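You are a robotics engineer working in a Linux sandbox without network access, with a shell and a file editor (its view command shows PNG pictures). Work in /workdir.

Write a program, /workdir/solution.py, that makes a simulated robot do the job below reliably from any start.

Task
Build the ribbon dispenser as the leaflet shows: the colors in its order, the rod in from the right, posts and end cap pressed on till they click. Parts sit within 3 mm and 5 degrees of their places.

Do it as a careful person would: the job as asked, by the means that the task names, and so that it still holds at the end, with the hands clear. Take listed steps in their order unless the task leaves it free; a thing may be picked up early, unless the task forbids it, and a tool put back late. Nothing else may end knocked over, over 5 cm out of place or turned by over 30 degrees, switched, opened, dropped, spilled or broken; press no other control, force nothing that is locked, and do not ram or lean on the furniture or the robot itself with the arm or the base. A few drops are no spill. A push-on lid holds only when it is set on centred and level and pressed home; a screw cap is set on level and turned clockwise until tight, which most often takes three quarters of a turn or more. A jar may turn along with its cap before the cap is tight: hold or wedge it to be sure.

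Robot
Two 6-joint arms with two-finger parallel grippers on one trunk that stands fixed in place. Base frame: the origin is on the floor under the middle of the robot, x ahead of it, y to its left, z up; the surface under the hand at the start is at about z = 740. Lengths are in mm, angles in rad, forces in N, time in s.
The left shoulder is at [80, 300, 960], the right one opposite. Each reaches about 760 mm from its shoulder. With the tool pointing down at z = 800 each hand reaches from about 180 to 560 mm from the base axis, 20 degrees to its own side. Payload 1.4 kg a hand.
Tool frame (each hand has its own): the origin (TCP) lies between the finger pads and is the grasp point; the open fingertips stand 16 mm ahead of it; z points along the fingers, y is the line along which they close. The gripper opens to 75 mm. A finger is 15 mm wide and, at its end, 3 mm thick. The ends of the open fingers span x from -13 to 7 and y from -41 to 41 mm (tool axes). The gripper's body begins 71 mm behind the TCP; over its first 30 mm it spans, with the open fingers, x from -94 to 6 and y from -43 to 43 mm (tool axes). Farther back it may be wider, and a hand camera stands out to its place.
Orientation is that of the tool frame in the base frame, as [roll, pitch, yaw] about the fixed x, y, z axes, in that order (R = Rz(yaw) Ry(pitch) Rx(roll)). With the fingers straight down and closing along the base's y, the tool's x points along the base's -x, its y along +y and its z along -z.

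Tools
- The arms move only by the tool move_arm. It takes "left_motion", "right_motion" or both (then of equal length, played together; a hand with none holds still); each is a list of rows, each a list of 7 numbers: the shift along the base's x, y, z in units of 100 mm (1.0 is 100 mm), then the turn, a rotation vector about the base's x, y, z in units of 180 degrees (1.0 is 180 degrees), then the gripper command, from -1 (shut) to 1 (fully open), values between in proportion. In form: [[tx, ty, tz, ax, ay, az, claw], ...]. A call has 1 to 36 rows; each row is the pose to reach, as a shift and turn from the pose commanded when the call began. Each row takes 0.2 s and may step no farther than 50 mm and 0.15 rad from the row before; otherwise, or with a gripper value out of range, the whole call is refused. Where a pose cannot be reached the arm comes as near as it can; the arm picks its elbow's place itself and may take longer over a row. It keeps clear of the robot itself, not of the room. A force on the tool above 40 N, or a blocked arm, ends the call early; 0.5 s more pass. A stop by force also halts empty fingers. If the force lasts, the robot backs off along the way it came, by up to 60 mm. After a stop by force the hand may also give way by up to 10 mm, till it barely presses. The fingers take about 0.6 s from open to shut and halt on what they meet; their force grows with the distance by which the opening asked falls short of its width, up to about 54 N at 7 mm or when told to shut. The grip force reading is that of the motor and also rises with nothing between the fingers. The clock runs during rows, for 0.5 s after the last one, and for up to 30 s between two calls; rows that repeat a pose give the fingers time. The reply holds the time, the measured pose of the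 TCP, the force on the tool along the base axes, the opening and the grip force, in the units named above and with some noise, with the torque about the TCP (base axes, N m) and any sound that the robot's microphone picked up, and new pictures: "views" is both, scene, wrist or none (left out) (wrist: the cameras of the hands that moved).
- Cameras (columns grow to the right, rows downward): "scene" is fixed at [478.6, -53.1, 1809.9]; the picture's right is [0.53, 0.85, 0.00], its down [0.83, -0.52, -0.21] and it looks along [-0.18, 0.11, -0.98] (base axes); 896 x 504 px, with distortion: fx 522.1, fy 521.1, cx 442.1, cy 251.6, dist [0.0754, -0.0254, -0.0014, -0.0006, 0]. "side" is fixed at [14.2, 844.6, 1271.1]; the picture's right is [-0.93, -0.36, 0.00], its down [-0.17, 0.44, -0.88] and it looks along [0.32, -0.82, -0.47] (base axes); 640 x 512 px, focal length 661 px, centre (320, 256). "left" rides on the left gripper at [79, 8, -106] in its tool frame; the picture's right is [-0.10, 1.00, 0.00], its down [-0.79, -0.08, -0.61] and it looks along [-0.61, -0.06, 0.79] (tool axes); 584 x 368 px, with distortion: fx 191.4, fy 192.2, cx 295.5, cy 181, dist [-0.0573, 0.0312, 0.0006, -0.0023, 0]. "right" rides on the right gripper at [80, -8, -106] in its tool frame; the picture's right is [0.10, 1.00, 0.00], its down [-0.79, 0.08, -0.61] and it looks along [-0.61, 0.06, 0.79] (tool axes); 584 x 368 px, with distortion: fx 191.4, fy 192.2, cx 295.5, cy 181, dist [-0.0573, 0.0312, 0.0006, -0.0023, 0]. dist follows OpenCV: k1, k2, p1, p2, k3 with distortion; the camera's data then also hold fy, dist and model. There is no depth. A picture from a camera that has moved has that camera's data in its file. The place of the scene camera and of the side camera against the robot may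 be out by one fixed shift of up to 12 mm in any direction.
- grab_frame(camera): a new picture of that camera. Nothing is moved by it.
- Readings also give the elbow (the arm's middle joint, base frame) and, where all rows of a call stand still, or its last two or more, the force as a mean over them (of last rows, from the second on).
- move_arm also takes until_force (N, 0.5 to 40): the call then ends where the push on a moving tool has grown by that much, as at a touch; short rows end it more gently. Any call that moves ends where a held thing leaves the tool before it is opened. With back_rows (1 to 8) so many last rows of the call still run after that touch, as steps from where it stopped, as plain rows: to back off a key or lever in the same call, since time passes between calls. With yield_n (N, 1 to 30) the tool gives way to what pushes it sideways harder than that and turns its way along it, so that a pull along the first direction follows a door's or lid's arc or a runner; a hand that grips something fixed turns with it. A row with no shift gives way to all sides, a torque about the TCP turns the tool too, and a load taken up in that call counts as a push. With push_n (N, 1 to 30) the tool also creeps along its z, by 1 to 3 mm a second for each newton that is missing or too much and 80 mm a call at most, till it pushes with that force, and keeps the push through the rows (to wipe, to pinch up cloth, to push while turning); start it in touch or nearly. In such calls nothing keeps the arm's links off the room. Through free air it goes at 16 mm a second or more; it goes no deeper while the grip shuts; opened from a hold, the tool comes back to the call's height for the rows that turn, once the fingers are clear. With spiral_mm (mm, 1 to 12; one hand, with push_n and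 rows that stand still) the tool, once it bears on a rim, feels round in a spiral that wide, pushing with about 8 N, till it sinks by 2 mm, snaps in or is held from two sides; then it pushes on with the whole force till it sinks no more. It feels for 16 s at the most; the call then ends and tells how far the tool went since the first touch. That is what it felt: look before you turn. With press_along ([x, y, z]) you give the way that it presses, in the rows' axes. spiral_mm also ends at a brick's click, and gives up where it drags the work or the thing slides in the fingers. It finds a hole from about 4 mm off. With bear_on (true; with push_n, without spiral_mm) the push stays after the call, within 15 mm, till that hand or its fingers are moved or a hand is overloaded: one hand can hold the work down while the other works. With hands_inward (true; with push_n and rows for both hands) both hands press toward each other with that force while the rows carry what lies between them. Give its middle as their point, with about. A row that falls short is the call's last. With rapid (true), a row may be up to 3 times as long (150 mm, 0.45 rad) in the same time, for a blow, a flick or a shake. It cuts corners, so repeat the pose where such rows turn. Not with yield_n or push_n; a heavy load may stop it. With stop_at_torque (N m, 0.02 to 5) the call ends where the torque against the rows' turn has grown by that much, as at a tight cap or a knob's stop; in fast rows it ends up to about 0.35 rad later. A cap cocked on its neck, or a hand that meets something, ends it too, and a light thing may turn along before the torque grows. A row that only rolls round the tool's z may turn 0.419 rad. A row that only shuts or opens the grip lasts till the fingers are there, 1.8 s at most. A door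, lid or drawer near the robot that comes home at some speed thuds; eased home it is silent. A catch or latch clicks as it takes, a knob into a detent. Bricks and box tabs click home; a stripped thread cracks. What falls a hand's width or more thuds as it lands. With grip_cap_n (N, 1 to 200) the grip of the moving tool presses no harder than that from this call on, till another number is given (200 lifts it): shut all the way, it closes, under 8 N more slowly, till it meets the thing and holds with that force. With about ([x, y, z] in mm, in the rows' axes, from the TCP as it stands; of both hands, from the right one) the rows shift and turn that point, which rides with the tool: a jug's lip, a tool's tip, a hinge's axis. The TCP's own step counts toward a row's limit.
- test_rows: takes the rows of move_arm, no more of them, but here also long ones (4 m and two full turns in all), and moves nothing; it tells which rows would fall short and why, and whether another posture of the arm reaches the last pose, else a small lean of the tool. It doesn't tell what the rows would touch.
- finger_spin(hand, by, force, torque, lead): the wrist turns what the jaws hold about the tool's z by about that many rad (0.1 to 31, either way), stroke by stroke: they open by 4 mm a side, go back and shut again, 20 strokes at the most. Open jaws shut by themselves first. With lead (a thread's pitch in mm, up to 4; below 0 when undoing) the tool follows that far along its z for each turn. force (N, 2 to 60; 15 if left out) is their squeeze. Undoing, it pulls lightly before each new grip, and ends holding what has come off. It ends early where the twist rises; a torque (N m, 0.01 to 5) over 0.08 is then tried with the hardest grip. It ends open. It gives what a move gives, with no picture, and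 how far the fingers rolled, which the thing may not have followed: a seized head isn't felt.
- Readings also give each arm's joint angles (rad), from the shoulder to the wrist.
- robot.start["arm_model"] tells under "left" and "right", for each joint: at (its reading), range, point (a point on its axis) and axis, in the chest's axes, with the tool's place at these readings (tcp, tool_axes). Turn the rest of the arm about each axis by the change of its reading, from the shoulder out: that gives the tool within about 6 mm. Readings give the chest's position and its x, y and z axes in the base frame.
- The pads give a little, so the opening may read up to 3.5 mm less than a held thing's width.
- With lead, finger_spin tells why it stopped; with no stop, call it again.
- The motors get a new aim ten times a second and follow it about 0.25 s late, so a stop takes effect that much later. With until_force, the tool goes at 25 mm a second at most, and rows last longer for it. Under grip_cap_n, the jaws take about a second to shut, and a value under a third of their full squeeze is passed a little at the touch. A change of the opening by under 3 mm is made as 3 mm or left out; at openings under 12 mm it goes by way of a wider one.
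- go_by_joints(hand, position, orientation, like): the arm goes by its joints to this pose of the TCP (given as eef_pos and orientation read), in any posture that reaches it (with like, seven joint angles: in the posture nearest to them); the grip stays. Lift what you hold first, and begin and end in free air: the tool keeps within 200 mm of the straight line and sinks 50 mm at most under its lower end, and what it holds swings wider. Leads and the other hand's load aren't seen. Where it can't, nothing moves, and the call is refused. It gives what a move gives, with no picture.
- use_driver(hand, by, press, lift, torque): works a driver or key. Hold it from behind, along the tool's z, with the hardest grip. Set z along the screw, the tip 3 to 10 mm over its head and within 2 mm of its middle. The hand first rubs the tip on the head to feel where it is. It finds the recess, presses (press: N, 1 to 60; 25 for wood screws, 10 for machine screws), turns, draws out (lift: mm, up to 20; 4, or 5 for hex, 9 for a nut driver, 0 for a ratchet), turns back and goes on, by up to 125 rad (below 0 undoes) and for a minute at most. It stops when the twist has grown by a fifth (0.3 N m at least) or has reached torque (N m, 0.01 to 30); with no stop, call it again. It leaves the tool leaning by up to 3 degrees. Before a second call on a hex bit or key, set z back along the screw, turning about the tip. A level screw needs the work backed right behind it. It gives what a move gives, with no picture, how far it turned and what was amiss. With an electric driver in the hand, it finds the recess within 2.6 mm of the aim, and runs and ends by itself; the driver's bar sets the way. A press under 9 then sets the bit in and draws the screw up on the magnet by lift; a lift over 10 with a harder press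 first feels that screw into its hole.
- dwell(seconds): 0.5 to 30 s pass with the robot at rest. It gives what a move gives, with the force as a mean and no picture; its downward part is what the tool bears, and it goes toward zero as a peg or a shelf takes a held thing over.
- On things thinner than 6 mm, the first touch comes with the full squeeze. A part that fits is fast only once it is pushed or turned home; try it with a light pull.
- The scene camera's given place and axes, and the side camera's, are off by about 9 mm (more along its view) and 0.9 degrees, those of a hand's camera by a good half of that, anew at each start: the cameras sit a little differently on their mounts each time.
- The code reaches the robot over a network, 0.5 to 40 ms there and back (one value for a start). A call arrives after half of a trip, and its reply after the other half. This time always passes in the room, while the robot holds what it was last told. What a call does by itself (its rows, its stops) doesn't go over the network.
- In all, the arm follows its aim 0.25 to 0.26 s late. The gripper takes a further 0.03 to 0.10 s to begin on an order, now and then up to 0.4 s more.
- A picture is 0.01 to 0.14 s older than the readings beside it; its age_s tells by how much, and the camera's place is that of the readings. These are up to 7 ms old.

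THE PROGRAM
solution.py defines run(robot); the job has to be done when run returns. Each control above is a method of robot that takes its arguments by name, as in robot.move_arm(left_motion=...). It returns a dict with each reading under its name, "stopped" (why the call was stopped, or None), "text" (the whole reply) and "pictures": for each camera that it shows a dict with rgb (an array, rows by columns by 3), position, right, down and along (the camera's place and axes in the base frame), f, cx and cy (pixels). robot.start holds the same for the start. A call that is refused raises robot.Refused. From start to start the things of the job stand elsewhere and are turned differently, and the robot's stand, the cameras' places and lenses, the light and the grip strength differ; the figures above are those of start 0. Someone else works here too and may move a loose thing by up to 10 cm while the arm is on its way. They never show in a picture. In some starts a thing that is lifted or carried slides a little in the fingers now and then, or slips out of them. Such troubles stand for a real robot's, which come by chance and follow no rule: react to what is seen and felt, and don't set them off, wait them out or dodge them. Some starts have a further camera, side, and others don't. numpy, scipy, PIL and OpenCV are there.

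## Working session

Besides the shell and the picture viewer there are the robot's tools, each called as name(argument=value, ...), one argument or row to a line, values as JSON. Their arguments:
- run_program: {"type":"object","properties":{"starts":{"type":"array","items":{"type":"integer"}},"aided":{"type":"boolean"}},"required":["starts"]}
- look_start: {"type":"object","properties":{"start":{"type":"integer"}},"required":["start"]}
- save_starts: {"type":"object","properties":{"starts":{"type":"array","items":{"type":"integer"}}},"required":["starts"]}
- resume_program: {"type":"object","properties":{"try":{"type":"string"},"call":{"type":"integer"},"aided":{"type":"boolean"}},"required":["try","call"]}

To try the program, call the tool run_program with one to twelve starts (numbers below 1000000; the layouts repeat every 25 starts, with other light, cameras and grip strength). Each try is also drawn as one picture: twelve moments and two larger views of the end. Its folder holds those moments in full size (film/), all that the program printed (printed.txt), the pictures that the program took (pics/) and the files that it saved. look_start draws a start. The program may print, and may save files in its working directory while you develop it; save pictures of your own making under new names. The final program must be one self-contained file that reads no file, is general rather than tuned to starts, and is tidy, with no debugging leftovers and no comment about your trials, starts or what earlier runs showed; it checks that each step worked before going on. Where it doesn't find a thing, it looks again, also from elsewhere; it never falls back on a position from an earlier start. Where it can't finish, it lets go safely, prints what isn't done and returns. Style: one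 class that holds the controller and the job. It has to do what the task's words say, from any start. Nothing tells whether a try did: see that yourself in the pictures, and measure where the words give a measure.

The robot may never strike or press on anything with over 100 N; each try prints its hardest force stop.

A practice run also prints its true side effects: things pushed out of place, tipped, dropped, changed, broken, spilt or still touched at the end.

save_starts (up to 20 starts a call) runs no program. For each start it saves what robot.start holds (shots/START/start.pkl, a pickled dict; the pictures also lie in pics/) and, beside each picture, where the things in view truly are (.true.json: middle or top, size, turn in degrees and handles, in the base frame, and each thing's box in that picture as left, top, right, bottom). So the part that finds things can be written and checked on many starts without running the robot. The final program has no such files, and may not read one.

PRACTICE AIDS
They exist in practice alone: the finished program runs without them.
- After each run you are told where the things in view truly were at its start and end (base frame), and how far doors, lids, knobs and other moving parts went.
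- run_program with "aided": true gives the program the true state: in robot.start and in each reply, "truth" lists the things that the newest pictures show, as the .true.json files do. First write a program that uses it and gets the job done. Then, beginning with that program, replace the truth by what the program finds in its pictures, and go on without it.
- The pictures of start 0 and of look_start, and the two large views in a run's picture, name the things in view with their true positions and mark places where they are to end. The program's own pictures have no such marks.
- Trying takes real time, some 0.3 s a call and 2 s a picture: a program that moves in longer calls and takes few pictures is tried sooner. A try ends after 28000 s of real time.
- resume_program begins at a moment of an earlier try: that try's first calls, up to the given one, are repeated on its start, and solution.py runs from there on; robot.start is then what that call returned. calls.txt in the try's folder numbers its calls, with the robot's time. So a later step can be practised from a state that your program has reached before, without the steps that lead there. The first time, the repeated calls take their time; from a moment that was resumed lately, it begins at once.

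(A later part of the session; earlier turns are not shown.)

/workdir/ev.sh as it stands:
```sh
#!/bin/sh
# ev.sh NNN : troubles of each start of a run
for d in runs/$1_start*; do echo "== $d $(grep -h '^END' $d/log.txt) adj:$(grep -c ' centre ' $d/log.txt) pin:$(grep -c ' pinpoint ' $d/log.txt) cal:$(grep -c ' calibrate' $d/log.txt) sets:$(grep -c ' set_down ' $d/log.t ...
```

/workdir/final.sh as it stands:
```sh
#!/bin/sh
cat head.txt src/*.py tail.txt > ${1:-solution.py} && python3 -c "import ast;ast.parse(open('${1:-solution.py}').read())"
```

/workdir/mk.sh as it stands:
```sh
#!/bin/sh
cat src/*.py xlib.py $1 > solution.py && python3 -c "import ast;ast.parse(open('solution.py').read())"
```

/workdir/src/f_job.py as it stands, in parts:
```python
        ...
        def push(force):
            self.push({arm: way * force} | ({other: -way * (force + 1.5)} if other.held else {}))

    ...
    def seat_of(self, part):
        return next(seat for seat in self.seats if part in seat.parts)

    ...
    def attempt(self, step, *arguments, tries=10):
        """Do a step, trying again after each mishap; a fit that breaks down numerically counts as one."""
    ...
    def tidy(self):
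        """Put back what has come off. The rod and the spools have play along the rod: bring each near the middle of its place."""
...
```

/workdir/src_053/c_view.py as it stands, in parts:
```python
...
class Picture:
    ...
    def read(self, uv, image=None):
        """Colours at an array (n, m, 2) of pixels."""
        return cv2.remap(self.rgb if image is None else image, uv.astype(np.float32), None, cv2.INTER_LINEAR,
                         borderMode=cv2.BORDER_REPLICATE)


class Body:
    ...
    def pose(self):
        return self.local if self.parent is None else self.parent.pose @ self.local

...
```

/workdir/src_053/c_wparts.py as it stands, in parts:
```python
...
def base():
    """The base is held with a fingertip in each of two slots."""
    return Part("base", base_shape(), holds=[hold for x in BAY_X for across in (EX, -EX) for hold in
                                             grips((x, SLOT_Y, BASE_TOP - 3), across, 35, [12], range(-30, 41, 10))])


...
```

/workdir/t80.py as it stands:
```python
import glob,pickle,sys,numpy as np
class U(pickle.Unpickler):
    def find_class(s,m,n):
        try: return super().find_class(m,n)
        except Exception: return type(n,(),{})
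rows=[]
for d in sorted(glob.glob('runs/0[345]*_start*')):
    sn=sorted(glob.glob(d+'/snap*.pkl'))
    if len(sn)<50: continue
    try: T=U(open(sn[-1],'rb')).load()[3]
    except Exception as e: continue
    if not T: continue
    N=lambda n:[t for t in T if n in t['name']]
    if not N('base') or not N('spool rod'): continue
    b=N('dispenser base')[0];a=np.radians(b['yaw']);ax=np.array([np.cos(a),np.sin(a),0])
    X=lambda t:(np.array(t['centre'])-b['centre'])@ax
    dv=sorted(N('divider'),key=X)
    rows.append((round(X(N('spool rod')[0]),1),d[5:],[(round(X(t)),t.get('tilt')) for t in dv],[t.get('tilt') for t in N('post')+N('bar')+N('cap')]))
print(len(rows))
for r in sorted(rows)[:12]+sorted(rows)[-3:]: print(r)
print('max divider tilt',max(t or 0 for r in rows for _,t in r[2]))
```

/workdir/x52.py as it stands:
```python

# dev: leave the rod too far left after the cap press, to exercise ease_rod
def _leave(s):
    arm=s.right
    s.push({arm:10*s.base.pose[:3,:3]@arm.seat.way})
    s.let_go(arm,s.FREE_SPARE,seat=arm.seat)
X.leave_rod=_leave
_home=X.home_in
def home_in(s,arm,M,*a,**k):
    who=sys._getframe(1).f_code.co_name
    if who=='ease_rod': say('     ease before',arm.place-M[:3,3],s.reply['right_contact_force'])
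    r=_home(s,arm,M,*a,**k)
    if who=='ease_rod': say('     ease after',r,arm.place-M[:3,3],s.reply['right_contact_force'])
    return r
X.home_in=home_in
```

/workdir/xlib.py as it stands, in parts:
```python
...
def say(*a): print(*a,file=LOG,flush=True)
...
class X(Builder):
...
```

```bash
cd /workdir && ./ev.sh 054; for d in runs/054_*; do echo == $d; grep -h "PLAY\| ease \|ease_rod\| centre [a-z]" $d/log.txt | tail -22 | cut -c1-150; done; awk '/fit end cap/{f=1} f' runs/054_start131/log.txt | awk '/fit post/{exit} 1' | cut -c1-210 | tail -60; grep -n "truth rod end" runs/054_start131/log.txt | tail -8; grep "misfit end cap" runs/054_start131/log.txt
```

```text
== runs/054_start120 END 14 94 pictures, cpu 58 odd [19, 14] 270 MB adj:4 pin:0 cal:1 sets:3
== runs/054_start128 END 14 100 pictures, cpu 86 odd [16, 14] 294 MB adj:2 pin:1 cal:1 sets:4
HALT the divider jams short of its seat
HALT the post is not where it was
== runs/054_start131 END 14 108 pictures, cpu 97 odd [23, 18] 292 MB adj:2 pin:2 cal:2 sets:4
HALT the post is not where it was
== runs/054_start132 END 14 108 pictures, cpu 68 odd [28, 15] 270 MB adj:4 pin:0 cal:1 sets:3
HALT the purple spool does not find its way in
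== runs/054_start21 END 14 86 pictures, cpu 75 odd [40, 9] 269 MB adj:3 pin:0 cal:1 sets:4
== runs/054_start3 END 14 88 pictures, cpu 82 odd [11, 15] 321 MB adj:0 pin:1 cal:1 sets:4
HALT the post is not where it was
== runs/054_start120
    PLAY [-0.8 -0.1  1.4 -0.2 -2.5  0.4 -0.2]
379 641s centre purple spool
    PLAY [-0.9 -0.3  1.6  0.  -1.8  0.  -0.3]
395 680s centre purple spool
    PLAY [-0.8  0.3  1.1 -0.3 -0.8 -0.3 -0.3]
== runs/054_start128
    PLAY [ 0.2 -1.5 -2.  -0.2 -1.   3.   3.1]
384 702s ease_rod end cap
     ease before [-0.5 -2.5 -0.2] [0.7, -0.2, 0.1]
     ease after False [ 1.2 -0.6  0.4] [-0.9, -1.1, 0.3]
395 723s centre green spool
    PLAY [-0.7 -1.3 -1.2 -0.2 -0.7  0.5  1.3]
412 752s ease_rod end cap
     ease before [-0.3 -0.8 -0.1] [0.2, 0.2, 0.6]
     ease after True [-0.  -0.6  0.2] [-0.5, 0.3, 0.8]
    PLAY [-0.4 -1.5 -1.1 -0.3 -1.2  0.8  1.2]
== runs/054_start131
    PLAY [-0.8 -0.4  0.5 -0.6 -2.3  2.4  0.7]
432 804s centre purple spool
    PLAY [-0.7 -0.1  0.9 -0.3 -1.3  0.7  0.1]
== runs/054_start132
    PLAY [-0.9 -0.1 -0.9  1.7 -1.4  2.9  2.1]
442 705s ease_rod end cap
     ease before [-0.1 -1.7 -0.3] [0.2, 0.3, 0.8]
     ease after True [ 0.  -0.   0.1] [-0.7, -0.6, -0.5]
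453 729s centre yellow spool
    PLAY [ 0.3  0.1 -0.6 -2.  -1.7  0.7  0.1]
470 761s centre yellow spool
    PLAY [ 0.1  0.4 -1.2 -1.7  0.1  0.8  0.6]
== runs/054_start21
    PLAY [ 0.1  0.1  0.5  0.3 -1.6  0.   0.2]
358 642s centre purple spool
    PLAY [-0.   0.3  0.5  0.5 -0.6  1.   0.5]
== runs/054_start3
    PLAY [-0.8 -0.1  0.3 -0.2 -0.1  1.4  0.9]
    shut 21.0 53.3
        truth rod end cap [335, -277, 776] 22.0 89
        truth rod end cap [429, 212, 796] 6.0 89
    v78 l [base,end ] base6 base6 spoo9 rod 7 end 9 divi5 
        truth rod end cap [426, 214, 792] -14.0 90
300 552s take right rod <105 0 5|yaw -180 lean 50 side 0> 22.0 13
    v79 r [rod] base8 spoo8 rod 10 purp4 yell2 rod5 rod5 gree2 pink3 divi9 divi10 post9 
    shut 20.4 53.6
       [('r', [409.9, -27.0, 801.6], [-0.6, -1.6, -0.4], [-0.08, 0.0, -0.04])]
306 564s insert left end cap <428 183 803|yaw -95 lean 50 side 0>
      off 39.6 [ 0.  -4.3 -3.1] F [-0.9  0.7 -0.1]
        truth rod end cap [430, 197, 796] -13.0 90
    v80 l [base,end ] base6 base6 spoo9 rod 8 pink5 end 8 divi3 
      off 22.1 [ 0.   1.2 -0.1] F [1.2 0.4 0.3]
        truth rod end cap [426, 195, 796] -28.0 91
      off 20.4 [ 0.  -2.7  0. ] F [-1.3  0.   0.2]
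        truth rod end cap [430, 195, 795] -21.0 91
        truth rod end cap [429, 190, 793] -12.0 90
      off 14.8 [ 0.   1.7 -2.5] F [ 0.9  2.3 -0.8]
        truth rod end cap [427, 194, 794] -18.0 91
    v81 l [base,end ] base6 base6 spoo9 rod 9 pink4 end 8 divi4 
      off 19.2 [ 0.  -1.7 -1.9] F [-0.3 -0.3  0.4]
      off 19.9 [ 0.  -1.2 -2.3] F [-0.9  0.3  0.6]
        truth rod end cap [428, 190, 796] -29.0 91
      off 14.6 [0. 1. 0.] F [1.1 1.2 0.5]
        truth rod end cap [429, 205, 795] -39.0 92
    v82 l [base,end ] base6 base6 spoo9 rod 8 end 9 divi3 
        truth rod end cap [430, 200, 794] -40.0 92
    v83 l [base,end ] base6 base6 spoo9 rod 8 pink7 end 8 divi3 
      off 24.4 [ 0.   0.2 -2.2] F [ 0.1  0.9 -0.6]
      off 20.9 [ 0.  -0.7 -1.7] F [ 0.4 -0.1 -0.1]
      off 13.9 [0.  1.2 0.2] F [ 0.3  2.8 -1. ]
        truth rod end cap [429, 193, 796] -44.0 92
      off 19.0 [ 0.  -0.8 -0.4] F [-1.4 -0.7  0.4]
      off 19.0 [ 0.  -0.5 -0.6] F [-0.6 -0.4 -0.9]
      off 14.9 [0.  1.1 0.3] F [ 1.6  2.7 -0.8]
    v84 l [base,end ] base6 base6 spoo9 rod 8 pink8 end 8 divi4 
      off 18.8 [ 0.  -1.2 -1.9] F [ 0.9 -0.3  0.7]
      off 20.1 [ 0.  -0.6 -0.4] F [ 0.9 -0.4  0.5]
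        truth rod end cap [425, 195, 794] -54.0 92
        truth rod end cap [425, 183, 795] -46.0 92
      off 8.0 [ 0.  -2.6 -0.9] F [ 0.4 -0.3 -0.8]
        truth rod end cap [426, 177, 794] -52.0 92
333 594s press left end cap
       [('l', [429.0, 184.8, 802.0], [-0.5, 5.0, 0.7], [0.05, 0.03, -0.02]), ('r', [409.6, -26.6, 801.6], [0.0, -5.1, 0.5], [-0.04, 0.04, -0.11])]
       [('l', [428.5, 183.0, 802.5], [-0.2, 7.6, 0.2], [0.11, -0.03, 0.02]), ('r', [409.4, -25.7, 801.8], [-0.6, -7.9, 0.4], [-0.13, 0.01, -0.11])]
       [('l', [429.3, 181.7, 802.3], [0.7, 12.3, 1.7], [0.16, -0.02, -0.02]), ('r', [409.2, -25.0, 802.2], [-0.8, -12.5, -0.7], [-0.07, 0.03, -0.16])]
   ! 337 heard: snap
       [('l', [428.9, 179.9, 802.4], [0.8, 14.4, 0.5], [0.24, -0.01, 0.06]), ('r', [409.3, -24.1, 802.9], [-2.7, -13.7, 0.3], [-0.19, -0.03, -0.05])]
       [('l', [428.8, 183.2, 801.3], [-0.5, 1.1, 0.7], [0.05, -0.04, -0.04]), ('r', [409.1, -26.2, 801.2], [-0.9, -2.3, 0.3], [-0.04, 0.01, -0.01])]
        truth dispenser base [398, 77, 758] -95.0 0
        truth pink ribbon spool [423, 138, 794] -5.0 90
        truth green ribbon spool [419, 95, 794] -5.0 90
        truth yellow ribbon spool [415, 55, 794] -4.0 90
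        truth purple ribbon spool [413, 16, 794] -12.0 92
        truth spool rod [417, 79, 796] 175.0 90
        truth rod end cap [424, 180, 796] 0.0 90
       [('r', [410.1, -22.2, 803.0], [0.5, -4.9, -1.8], [-0.27, 0.02, -0.13])]
        truth spool rod [418, 77, 794] 178.0 90
        truth rod end cap [426, 175, 794] -10.0 90
421:        truth rod end cap [429, 205, 795] -39.0 92
423:        truth rod end cap [430, 200, 794] -40.0 92
428:        truth rod end cap [429, 193, 796] -44.0 92
435:        truth rod end cap [425, 195, 794] -54.0 92
436:        truth rod end cap [425, 183, 795] -46.0 92
438:        truth rod end cap [426, 177, 794] -52.0 92
452:        truth rod end cap [424, 180, 796] 0.0 90
455:        truth rod end cap [426, 175, 794] -10.0 90
    misfit end cap [ 0.7 -0.1 -0. ] [ 0. -0.  0.] doubt [0.8 0.4 0.4 0.  0.5 0.5]
    misfit end cap [ 0.7 -0.1 -0. ] [ 0. -0.  0.] doubt [0.8 0.4 0.4 0.  0.5 0.5]
```

```bash
cd /workdir && tail -22 runs/054_start131/log.txt | grep " v1" | cut -c1-60; ls runs/054_start131/pics | tail -6; python3 - <<'E'
import cv2,glob,numpy as np,json
d='runs/054_start131/'
p=sorted(glob.glob(d+'pics/*_left.png'))[-1]
a=cv2.resize(cv2.imread(p),None,fx=2,fy=2,interpolation=cv2.INTER_CUBIC);b=cv2.imread(d+'v107.jpg')
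cv2.imwrite('tmp/cap131.png',np.vstack([a[:500],b[:500]]))
E
```

```text
485_left.json
485_left.png
494_left.json
494_left.png
498_right.json
498_right.png
```

View /workdir/tmp/cap131.png

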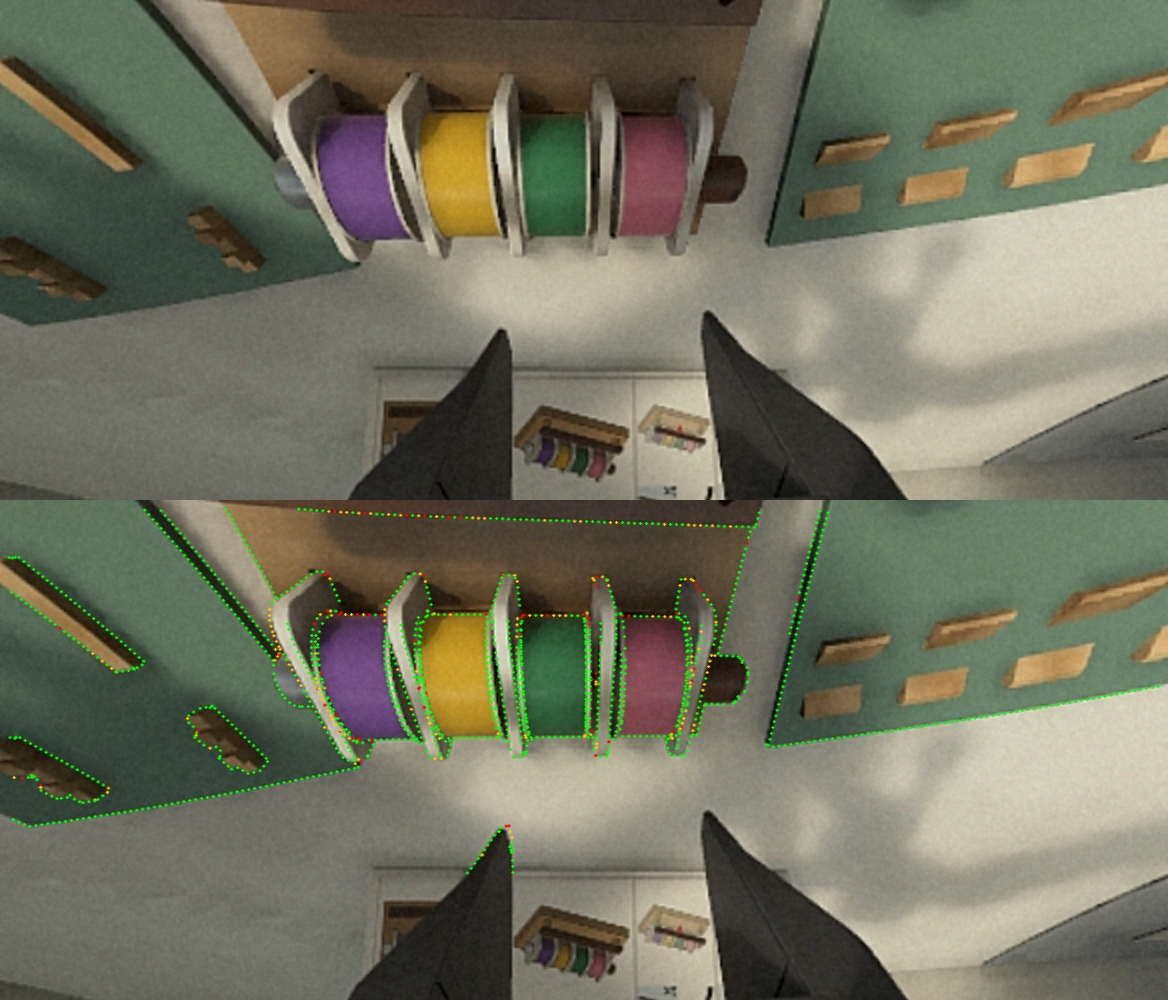

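```bash
cd /workdir && python3 - <<'E'
s=open('x52.py').read()
s=s.replace("    s.push({arm:10*s.base.pose[:3,:3]@arm.seat.way})\n","    for f in (10,6,3.5): s.push({arm:f*s.base.pose[:3,:3]@arm.seat.way})\n")
open('x52.py','w').write(s)
E
./mk.sh x52.py; head -7 x52.py
```

```text
# dev: leave the rod too far left after the cap press, to exercise ease_rod
def _leave(s):
    arm=s.right
    for f in (10,6,3.5): s.push({arm:f*s.base.pose[:3,:3]@arm.seat.way})
    s.let_go(arm,s.FREE_SPARE,seat=arm.seat)
X.leave_rod=_leave
```

run_program(
  starts=[128,131,112,9,21],
  aided=true,
)

```text
start 128: the program ran to its end; ended at 834 s after 455 calls; force stops 0; side effects: none; picture: runs/055_start128/film.png
truly, at the start (base frame, mm): dispenser base middle [348.0, -13.0, 758.0], turned -165.0 degrees; white divider middle [258.0, 431.0, 779.0], turned -89.0 degrees; white divider middle [259.0, 385.0, 779.0], turned -89.0 degrees; white divider middle [260.0, 339.0, 779.0], turned -89.0 degrees; white divider middle [261.0, 293.0, 779.0], turned -89.0 degrees; white divider middle [262.0, 247.0, 779.0], turned -89.0 degrees; pink ribbon spool middle [377.0, 310.0, 776.0], turned 1.0 degrees; green ribbon spool middle [378.0, 246.0, 776.0], turned 1.0 degrees; yellow ribbon spool middle [373.0, 438.0, 776.0], turned 1.0 degrees; purple ribbon spool middle [375.0, 374.0, 776.0], turned 1.0 degrees; spool rod middle [433.0, -279.0, 764.0], turned -179.0 degrees; dark guide bar middle [367.0, -279.0, 760.0], turned -89.0 degrees; rod end cap middle [293.0, -355.0, 759.0], turned 1.0 degrees; brass guide post middle [267.0, -227.0, 756.0], turned -12.0 degrees; brass guide post middle [289.0, -250.0, 756.0], turned 37.0 degrees; spool board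 middle [315.0, 340.0, 750.0], turned -89.0 degrees
truly, at the end (base frame, mm): dispenser base middle [398.0, 11.0, 758.0], turned -90.0 degrees; white divider middle [418.0, -72.0, 785.0], turned 90.0 degrees; white divider middle [418.0, -31.0, 785.0], turned -90.0 degrees; white divider middle [418.0, 12.0, 785.0], turned -90.0 degrees; white divider middle [418.0, 53.0, 785.0], turned -90.0 degrees; white divider middle [418.0, 95.0, 785.0], turned -90.0 degrees; pink ribbon spool middle [418.0, 74.0, 794.0], turned 0.0 degrees; green ribbon spool middle [417.0, 32.0, 794.0], turned 0.0 degrees; yellow ribbon spool middle [418.0, -8.0, 794.0], turned 1.0 degrees; purple ribbon spool middle [419.0, -51.0, 794.0], turned 0.0 degrees; spool rod middle [419.0, 10.0, 794.0], turned -180.0 degrees; dark guide bar middle [350.0, 12.0, 791.0], turned -90.0 degrees; rod end cap middle [419.0, 111.0, 794.0], turned -180.0 degrees; brass guide post middle [350.0, -73.0, 781.0], turned -150.0 degrees; brass guide post middle [350.0, 95.0, 781.0], turned -76.0 degrees; rod board middle [362.0, -279.0, 752.0], turned -89.0 degrees
The dispenser is built.

start 131: the program ran to its end; ended at 730 s after 421 calls; force stops 0; side effects: none; picture: runs/055_start131/film.png
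truly, at the start (base frame, mm): dispenser base middle [361.0, 76.0, 758.0], turned 156.0 degrees; white divider middle [320.0, 447.0, 779.0], turned -85.0 degrees; white divider middle [323.0, 401.0, 779.0], turned -85.0 degrees; white divider middle [327.0, 355.0, 779.0], turned -85.0 degrees; white divider middle [331.0, 309.0, 779.0], turned -85.0 degrees; white divider middle [335.0, 264.0, 779.0], turned -85.0 degrees; pink ribbon spool middle [445.0, 333.0, 776.0], turned 5.0 degrees; green ribbon spool middle [451.0, 269.0, 776.0], turned 5.0 degrees; yellow ribbon spool middle [435.0, 460.0, 776.0], turned 5.0 degrees; purple ribbon spool middle [440.0, 397.0, 776.0], turned 5.0 degrees; spool rod middle [466.0, -189.0, 764.0], turned -173.0 degrees; dark guide bar middle [401.0, -196.0, 760.0], turned -83.0 degrees; rod end cap middle [335.0, -279.0, 759.0], turned 7.0 degrees; brass guide post middle [264.0, -160.0, 748.0], turned -178.0 degrees; brass guide post middle [342.0, -161.0, 756.0], turned 28.0 degrees; spool board middle [382.0, 360.0, 750.0], turned -85.0 degrees
truly, at the end (base frame, mm): dispenser base middle [403.0, 71.0, 758.0], turned -96.0 degrees; white divider middle [415.0, -13.0, 785.0], turned -96.0 degrees; white divider middle [419.0, 27.0, 785.0], turned -96.0 degrees; white divider middle [423.0, 69.0, 785.0], turned -96.0 degrees; white divider middle [427.0, 111.0, 785.0], turned -96.0 degrees; white divider middle [431.0, 153.0, 785.0], turned -96.0 degrees; pink ribbon spool middle [429.0, 133.0, 794.0], turned -6.0 degrees; green ribbon spool middle [425.0, 92.0, 794.0], turned -6.0 degrees; yellow ribbon spool middle [421.0, 50.0, 794.0], turned -6.0 degrees; purple ribbon spool middle [418.0, 9.0, 794.0], turned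 -6.0 degrees; spool rod middle [423.0, 70.0, 794.0], turned 175.0 degrees; dark guide bar middle [356.0, 76.0, 791.0], turned -96.0 degrees; rod end cap middle [432.0, 170.0, 794.0], turned 177.0 degrees; brass guide post middle [347.0, -8.0, 781.0], turned 29.0 degrees; brass guide post middle [364.0, 159.0, 781.0], turned -45.0 degrees; spool board middle [382.0, 360.0, 750.0], turned -85.0 degrees
The dispenser is built.

start 112: the program ran to its end; ended at 726 s after 419 calls; force stops 0; side effects: none; picture: runs/055_start112/film.png
truly, at the start (base frame, mm): dispenser base middle [348.0, 60.0, 758.0], turned 133.0 degrees; white divider middle [322.0, 479.0, 779.0], turned -86.0 degrees; white divider middle [325.0, 433.0, 779.0], turned -86.0 degrees; white divider middle [328.0, 387.0, 779.0], turned -86.0 degrees; white divider middle [331.0, 342.0, 779.0], turned -86.0 degrees; white divider middle [334.0, 296.0, 779.0], turned -86.0 degrees; pink ribbon spool middle [446.0, 363.0, 776.0], turned 4.0 degrees; green ribbon spool middle [450.0, 299.0, 776.0], turned 4.0 degrees; yellow ribbon spool middle [437.0, 491.0, 776.0], turned 4.0 degrees; purple ribbon spool middle [442.0, 427.0, 776.0], turned 4.0 degrees; spool rod middle [488.0, -238.0, 764.0], turned -180.0 degrees; dark guide bar middle [422.0, -238.0, 760.0], turned -90.0 degrees; rod end cap middle [347.0, -313.0, 759.0], turned 0.0 degrees; brass guide post middle [347.0, -158.0, 763.0], turned 90.0 degrees; brass guide post middle [348.0, -198.0, 756.0], turned -162.0 degrees; spool board middle [383.0, 391.0, 750.0], turned -86.0 degrees
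truly, at the end (base frame, mm): dispenser base middle [381.0, 39.0, 758.0], turned -90.0 degrees; white divider middle [401.0, -45.0, 785.0], turned -90.0 degrees; white divider middle [401.0, -3.0, 785.0], turned -90.0 degrees; white divider middle [401.0, 38.0, 785.0], turned -90.0 degrees; white divider middle [401.0, 80.0, 785.0], turned -90.0 degrees; white divider middle [402.0, 122.0, 785.0], turned -90.0 degrees; pink ribbon spool middle [401.0, 101.0, 794.0], turned 0.0 degrees; green ribbon spool middle [401.0, 60.0, 794.0], turned 0.0 degrees; yellow ribbon spool middle [402.0, 18.0, 794.0], turned 180.0 degrees; purple ribbon spool middle [401.0, -22.0, 794.0], turned 0.0 degrees; spool rod middle [401.0, 38.0, 794.0], turned 180.0 degrees; dark guide bar middle [334.0, 39.0, 791.0], turned -90.0 degrees; rod end cap middle [401.0, 139.0, 794.0], turned 0.0 degrees; brass guide post middle [334.0, 123.0, 781.0], turned 146.0 degrees; brass guide post middle [333.0, -45.0, 781.0], turned -131.0 degrees; spool board middle [383.0, 391.0, 750.0], turned -86.0 degrees
The dispenser is built.

start 9: the program ran to its end; ended at 754 s after 404 calls; force stops 0; side effects: none; picture: runs/055_start9/film.png
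truly, at the start (base frame, mm): dispenser base middle [494.0, 25.0, 758.0], turned 146.0 degrees; white divider middle [326.0, 391.0, 779.0], turned -87.0 degrees; white divider middle [329.0, 346.0, 779.0], turned -87.0 degrees; white divider middle [331.0, 300.0, 779.0], turned -87.0 degrees; white divider middle [334.0, 254.0, 779.0], turned -87.0 degrees; white divider middle [336.0, 208.0, 779.0], turned -87.0 degrees; pink ribbon spool middle [449.0, 274.0, 776.0], turned 3.0 degrees; green ribbon spool middle [452.0, 210.0, 776.0], turned 3.0 degrees; yellow ribbon spool middle [441.0, 402.0, 776.0], turned 3.0 degrees; purple ribbon spool middle [445.0, 338.0, 776.0], turned 3.0 degrees; spool rod middle [518.0, -291.0, 764.0], turned -168.0 degrees; dark guide bar middle [453.0, -303.0, 760.0], turned -78.0 degrees; rod end cap middle [394.0, -391.0, 759.0], turned 12.0 degrees; brass guide post middle [341.0, -237.0, 756.0], turned 115.0 degrees; brass guide post middle [378.0, -288.0, 756.0], turned -86.0 degrees; spool board middle [386.0, 303.0, 750.0], turned -87.0 degrees
truly, at the end (base frame, mm): dispenser base middle [394.0, 9.0, 758.0], turned -91.0 degrees; white divider middle [414.0, -76.0, 785.0], turned -91.0 degrees; white divider middle [414.0, -34.0, 785.0], turned -91.0 degrees; white divider middle [414.0, 8.0, 785.0], turned -91.0 degrees; white divider middle [415.0, 50.0, 785.0], turned -91.0 degrees; white divider middle [415.0, 92.0, 785.0], turned -91.0 degrees; pink ribbon spool middle [415.0, 72.0, 794.0], turned -1.0 degrees; green ribbon spool middle [414.0, 29.0, 794.0], turned -1.0 degrees; yellow ribbon spool middle [413.0, -13.0, 794.0], turned -1.0 degrees; purple ribbon spool middle [414.0, -55.0, 794.0], turned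 -1.0 degrees; spool rod middle [415.0, 7.0, 794.0], turned 180.0 degrees; dark guide bar middle [346.0, 10.0, 791.0], turned 89.0 degrees; rod end cap middle [415.0, 108.0, 794.0], turned 0.0 degrees; brass guide post middle [345.0, -74.0, 781.0], turned -34.0 degrees; brass guide post middle [348.0, 94.0, 781.0], turned -38.0 degrees; rod board middle [449.0, -304.0, 752.0], turned -78.0 degrees
The dispenser is built.

start 21: the program ran to its end; ended at 710 s after 381 calls; force stops 0; side effects: none; picture: runs/055_start21/film.png
truly, at the start (base frame, mm): dispenser base middle [399.0, -51.0, 758.0], turned -99.0 degrees; white divider middle [267.0, 356.0, 779.0], turned -91.0 degrees; white divider middle [266.0, 310.0, 779.0], turned -91.0 degrees; white divider middle [265.0, 264.0, 779.0], turned -91.0 degrees; white divider middle [264.0, 218.0, 779.0], turned -91.0 degrees; white divider middle [263.0, 172.0, 779.0], turned -91.0 degrees; pink ribbon spool middle [380.0, 230.0, 776.0], turned -1.0 degrees; green ribbon spool middle [379.0, 166.0, 776.0], turned -1.0 degrees; yellow ribbon spool middle [383.0, 358.0, 776.0], turned -1.0 degrees; purple ribbon spool middle [381.0, 294.0, 776.0], turned -1.0 degrees; spool rod middle [428.0, -318.0, 764.0], turned -177.0 degrees; dark guide bar middle [363.0, -321.0, 760.0], turned -87.0 degrees; rod end cap middle [292.0, -400.0, 759.0], turned 3.0 degrees; brass guide post middle [249.0, -243.0, 756.0], turned -162.0 degrees; brass guide post middle [302.0, -284.0, 756.0], turned -27.0 degrees; spool board middle [320.0, 263.0, 750.0], turned -91.0 degrees
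truly, at the end (base frame, mm): dispenser base middle [394.0, -9.0, 758.0], turned -91.0 degrees; white divider middle [412.0, -92.0, 785.0], turned 89.0 degrees; white divider middle [413.0, -51.0, 785.0], turned -91.0 degrees; white divider middle [413.0, -9.0, 785.0], turned -91.0 degrees; white divider middle [414.0, 33.0, 785.0], turned -91.0 degrees; white divider middle [414.0, 74.0, 785.0], turned -91.0 degrees; pink ribbon spool middle [414.0, 54.0, 794.0], turned -1.0 degrees; green ribbon spool middle [414.0, 12.0, 794.0], turned -1.0 degrees; yellow ribbon spool middle [412.0, -28.0, 794.0], turned -1.0 degrees; purple ribbon spool middle [412.0, -72.0, 794.0], turned 0.0 degrees; spool rod middle [414.0, -9.0, 794.0], turned 179.0 degrees; dark guide bar middle [346.0, -8.0, 791.0], turned 89.0 degrees; rod end cap middle [415.0, 92.0, 794.0], turned -180.0 degrees; brass guide post middle [345.0, -92.0, 781.0], turned -11.0 degrees; brass guide post middle [347.0, 76.0, 781.0], turned -91.0 degrees; rod board middle [358.0, -321.0, 752.0], turned -87.0 degrees
The dispenser is built.
```

```bash
cd /workdir && ./ev.sh 055; for d in runs/055_*; do echo == $d; grep -h "PLAY\| ease \|ease_rod\| centre [a-z]" $d/log.txt | tail -22 | cut -c1-150; done; python3 t80.py | head -12
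```

```text
== runs/055_start112 END 14 99 pictures, cpu 67 odd [11, 15] 282 MB adj:2 pin:1 cal:1 sets:2
   ! 59 stopped in row 5 (left hand): the held thing left the tool; the commanded pose is now the measured one
HALT stopped in row 5 (left hand): the held thing left the tool; the commanded pose is now the measured one
== runs/055_start128 END 14 104 pictures, cpu 83 odd [16, 19] 294 MB adj:4 pin:1 cal:1 sets:4
HALT the post is not where it was
== runs/055_start131 END 14 101 pictures, cpu 71 odd [35, 25] 294 MB adj:1 pin:1 cal:1 sets:4
HALT the post is not where it was
== runs/055_start21 END 14 86 pictures, cpu 71 odd [43, 6] 299 MB adj:3 pin:0 cal:1 sets:4
== runs/055_start9 END 14 92 pictures, cpu 77 odd [27, 42] 287 MB adj:2 pin:1 cal:1 sets:3
HALT the base lies otherwise than was thought
   ! 278 heard: thud | stopped in row 8 (right hand): the held thing left the tool; the commanded pose is now the measured one
HALT stopped in row 8 (right hand): the held thing left the tool; the commanded pose is now the measured one
== runs/055_start112
    PLAY [-0.4 -0.4 -0.2  0.3 -2.5  0.  -0.2]
400 682s centre purple spool
    PLAY [ 0.  -0.3 -0.3  0.2 -1.5  0.   0.2]
== runs/055_start128
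    PLAY [-0.3  0.4  2.5 -0.8 -1.6  0.  -0.1]
386 681s centre green spool
398 702s centre purple spool
    PLAY [ 2.   0.6 -0.1 -1.  -0.1  1.1  1.6]
416 740s ease_rod end cap
     ease before [ 0.1 -1.2  0.2] [-0.7, 0.0, 0.4]
     ease after False [-0.5 -1.  -0.3] [-0.3, -1.0, 0.6]
    PLAY [ 0.1  0.4 -0.2 -1.4 -0.3  0.   2.9]
436 783s ease_rod end cap
     ease before [ 0.2 -2.   0.3] [0.2, 0.8, -0.6]
     ease after False [ 0.2 -0.8  0.1] [-1.3, 0.0, 2.6]
    PLAY [-0.3  0.5  0.2 -1.2 -0.2  0.   0.9]
== runs/055_start131
    PLAY [-0.7 -1.  -1.5 -1.2 -1.4 -0.1 -0.2]
== runs/055_start21
    PLAY [-1.  -0.7  0.6 -1.  -2.4  0.  -0.7]
362 668s centre purple spool
    PLAY [-0.4 -0.5  0.4 -1.3  0.4  0.4 -0.1]
== runs/055_start9
    PLAY [-1.3 -0.7  0.5  1.1 -1.7 -0.  -0.8]
367 667s centre purple spool
    PLAY [ 0.3 -0.7 -0.   0.8  0.9  2.3  1.1]
385 709s ease_rod end cap
     ease before [ 0.5 -0.9  0.1] [-0.7, -0.1, 0.3]
     ease after False [-0.  -0.8 -0.2] [0.1, -0.5, 0.0]
    PLAY [-0.  -0.8  0.   0.2  0.5 -1.   0.7]
47
(np.float64(-2.3), '047_start21', [(-84, 0), (-42, 0), (0, 0), (41, 3), (82, 4)], [0, 0, 0, 90])
(np.float64(-2.0), '047_start3', [(-84, 1), (-42, 0), (0, 0), (42, 0), (82, 4)], [0, 0, 0, 90])
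(np.float64(-1.7), '047_start9', [(-85, 0), (-43, 0), (0, 0), (42, 0), (82, 4)], [0, 0, 0, 90])
(np.float64(-1.7), '051_start112', [(-84, 0), (-42, 1), (0, 0), (42, 0), (82, 4)], [0, 0, 0, 90])
(np.float64(-1.3), '034_start9', [(-84, 0), (-42, 0), (0, 0), (43, 0), (83, 3)], [0, 0, 0, 90])
(np.float64(-1.3), '047_start12', [(-84, 0), (-41, 0), (0, 0), (43, 0), (83, 4)], [0, 0, 0, 90])
(np.float64(-1.1), '055_start131', [(-84, 0), (-42, 0), (0, 0), (42, 0), (82, 3)], [0, 0, 0, 90])
(np.float64(-0.7), '034_start15', [(-84, 1), (-43, 0), (0, 0), (42, 0), (83, 2)], [0, 0, 0, 90])
(np.float64(-0.3), '055_start21', [(-83, 1), (-42, 0), (0, 0), (42, 0), (83, 2)], [0, 0, 0, 90])
(np.float64(0.0), '052_start118', [(-84, 0), (-42, 0), (0, 0), (42, 0), (84, 0)], [0, 0, 0, 90])
(np.float64(-0.0), '054_start120', [(-83, 1), (-42, 0), (0, 0), (42, 0), (82, 3)], [0, 0, 0, 90])
```

```bash
cd /workdir && ls runs/055_start131/state* | tail -4; tail -12 runs/055_start131/calls.txt; cat > x53.py <<'E'

# dev: force one pull to the right
_home=X.home_in
def home_in(s,arm,M,*a,**k):
    r=_home(s,arm,M,*a,**k);say('     ease after',r,arm.place-M[:3,3]);return r
X.home_in=home_in
def _assemble(s):
    s.attempt(s.inspect);f=X.play_taken
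    X.play_taken=lambda s,seat:-1.4
    s.attempt(s.ease_rod,s.seat_of(s.cap));X.play_taken=f
    s.tidy()
X.assemble=_assemble
E
./mk.sh x53.py
```

```text
runs/055_start131/state0358.pkl
runs/055_start131/state0393.pkl
runs/055_start131/state0414.pkl
runs/055_start131/state0420.pkl
410 694.8 s move_arm
411 695.9 s move_arm
412 697.0 s move_arm
413 698.5 s move_arm
414 698.6 s grab_frame
415 704.5 s move_arm
416 709.6 s move_arm
417 709.6 s grab_frame
418 715.9 s move_arm
419 723.4 s move_arm
420 723.4 s grab_frame
421 729.7 s move_arm
```

```bash
cd /workdir && echo /workdir/runs/055_start131/state0414.pkl > resume.txt
```

```text
(no output)
```

resume_program(
  try="055_start131",
  call=414,
  aided=true,
)

```text
start 131: the program ran to its end; ended at 878 s after 88 calls; force stops 0; side effects: none; picture: runs/056_start131/film.png
truly, at the start (base frame, mm): dispenser base middle [361.0, 76.0, 758.0], turned 156.0 degrees; white divider middle [320.0, 447.0, 779.0], turned -85.0 degrees; white divider middle [323.0, 401.0, 779.0], turned -85.0 degrees; white divider middle [327.0, 355.0, 779.0], turned -85.0 degrees; white divider middle [331.0, 309.0, 779.0], turned -85.0 degrees; white divider middle [335.0, 264.0, 779.0], turned -85.0 degrees; pink ribbon spool middle [445.0, 333.0, 776.0], turned 5.0 degrees; green ribbon spool middle [451.0, 269.0, 776.0], turned 5.0 degrees; yellow ribbon spool middle [435.0, 460.0, 776.0], turned 5.0 degrees; purple ribbon spool middle [440.0, 397.0, 776.0], turned 5.0 degrees; spool rod middle [466.0, -189.0, 764.0], turned -173.0 degrees; dark guide bar middle [401.0, -196.0, 760.0], turned -83.0 degrees; rod end cap middle [335.0, -279.0, 759.0], turned 7.0 degrees; brass guide post middle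 [264.0, -160.0, 748.0], turned -178.0 degrees; brass guide post middle [342.0, -161.0, 756.0], turned 28.0 degrees; spool board middle [382.0, 360.0, 750.0], turned -85.0 degrees
truly, at the end (base frame, mm): dispenser base middle [403.0, 71.0, 758.0], turned -96.0 degrees; white divider middle [415.0, -15.0, 785.0], turned -96.0 degrees; white divider middle [419.0, 27.0, 785.0], turned -96.0 degrees; white divider middle [423.0, 69.0, 785.0], turned -96.0 degrees; white divider middle [427.0, 111.0, 785.0], turned -96.0 degrees; white divider middle [431.0, 152.0, 785.0], turned -96.0 degrees; pink ribbon spool middle [429.0, 133.0, 794.0], turned -6.0 degrees; green ribbon spool middle [425.0, 91.0, 794.0], turned -4.0 degrees; yellow ribbon spool middle [420.0, 47.0, 794.0], turned -6.0 degrees; purple ribbon spool middle [417.0, 7.0, 794.0], turned -6.0 degrees; spool rod middle [423.0, 68.0, 794.0], turned 175.0 degrees; dark guide bar middle [356.0, 76.0, 791.0], turned -96.0 degrees; rod end cap middle [432.0, 169.0, 794.0], turned 174.0 degrees; brass guide post middle [347.0, -8.0, 781.0], turned 29.0 degrees; brass guide post middle [364.0, 159.0, 781.0], turned -45.0 degrees; spool board middle [382.0, 360.0, 750.0], turned -85.0 degrees
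The dispenser is built.
```

```bash
cd /workdir && d=$(ls -d runs/* | tail -1); echo $d; grep -h "PLAY\| ease \|ease_rod\| centre [a-z]\|HALT\|CRASH\|END\|truth spool rod" $d/log.txt | cut -c1-150
```

```text
runs/056_start131
    PLAY [-0.6 -1.2 -1.5 -1.  -1.4  0.  -0.3]
420 723s ease_rod end cap
     ease after True [-0.3 -1.6 -0.3]
     ease after True [ 0.2  0.4 -0.3]
        truth spool rod [423, 68, 794] 175.0 90
    PLAY [ 0.1 -1.3 -1.6 -1.7 -2.4  0.   0.4]
434 763s centre green spool
     ease after True [ 1.  -0.5  1.6]
     ease after False [-1.3  0.9 -1.5]
448 786s centre yellow spool
     ease after False [-1.7  1.6 -0.7]
     ease after False [-1.1  1.2 -0.8]
     ease after True [ 0.4 -0.7 -0.1]
     ease after True [ 0.6 -0.5 -0.8]
466 808s centre purple spool
     ease after True [-1.  -0.   1.4]
     ease after True [-0.   0.6  0.7]
    PLAY [ 0.2 -1.5 -2.   1.4 -0.2  0.8  0.3]
485 840s centre green spool
     ease after True [0.1 1.  1.2]
     ease after True [ 0.8 -0.2  0.6]
    PLAY [ 0.2 -1.5 -0.8  1.4  0.3 -0.1  0.4]
END 14 112 pictures, cpu 8 odd [34, 25] 264 MB
```

```bash
cd /workdir && ./final.sh && awk 'length>145' solution.py | wc -l; diff final_053.py solution.py; grep -c "pickle\|truth\|imwrite\|say(" solution.py; cp -r src src_057; cp solution.py final_057.py
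```

```text
0
2392,2393c2392,2393
<         """How far a part sits to the right of its seat's middle."""
<         return apply(inv(self.base.pose), seat.part.place)[0] - seat.local[0, 3]
---
>         """How far a part sits to the right of the middle of its play. For the end cap, that is a little off where it is pressed on."""
>         return apply(inv(self.base.pose), seat.part.place)[0] - seat.local[0, 3] - 0.6 * (seat.part is self.cap)
2418,2419c2418,2419
<         """Slide the rod to the left, until the end cap is in the middle of its seat."""
<         arm, shift = self.right, (0.5 - self.play_taken(seat)) * self.base.pose[:3, 0]
---
>         """Slide the rod along its holes, until the end cap is in the middle of its play."""
>         arm, shift = self.right, -self.play_taken(seat) * self.base.pose[:3, 0]
2497c2497
<             loose = [seat for seat in self.seats if seat.part is self.cap and self.play_taken(seat) > limit]
---
>             loose = [seat for seat in self.seats if seat.part is self.cap and abs(self.play_taken(seat)) > limit - 0.6]
0
```

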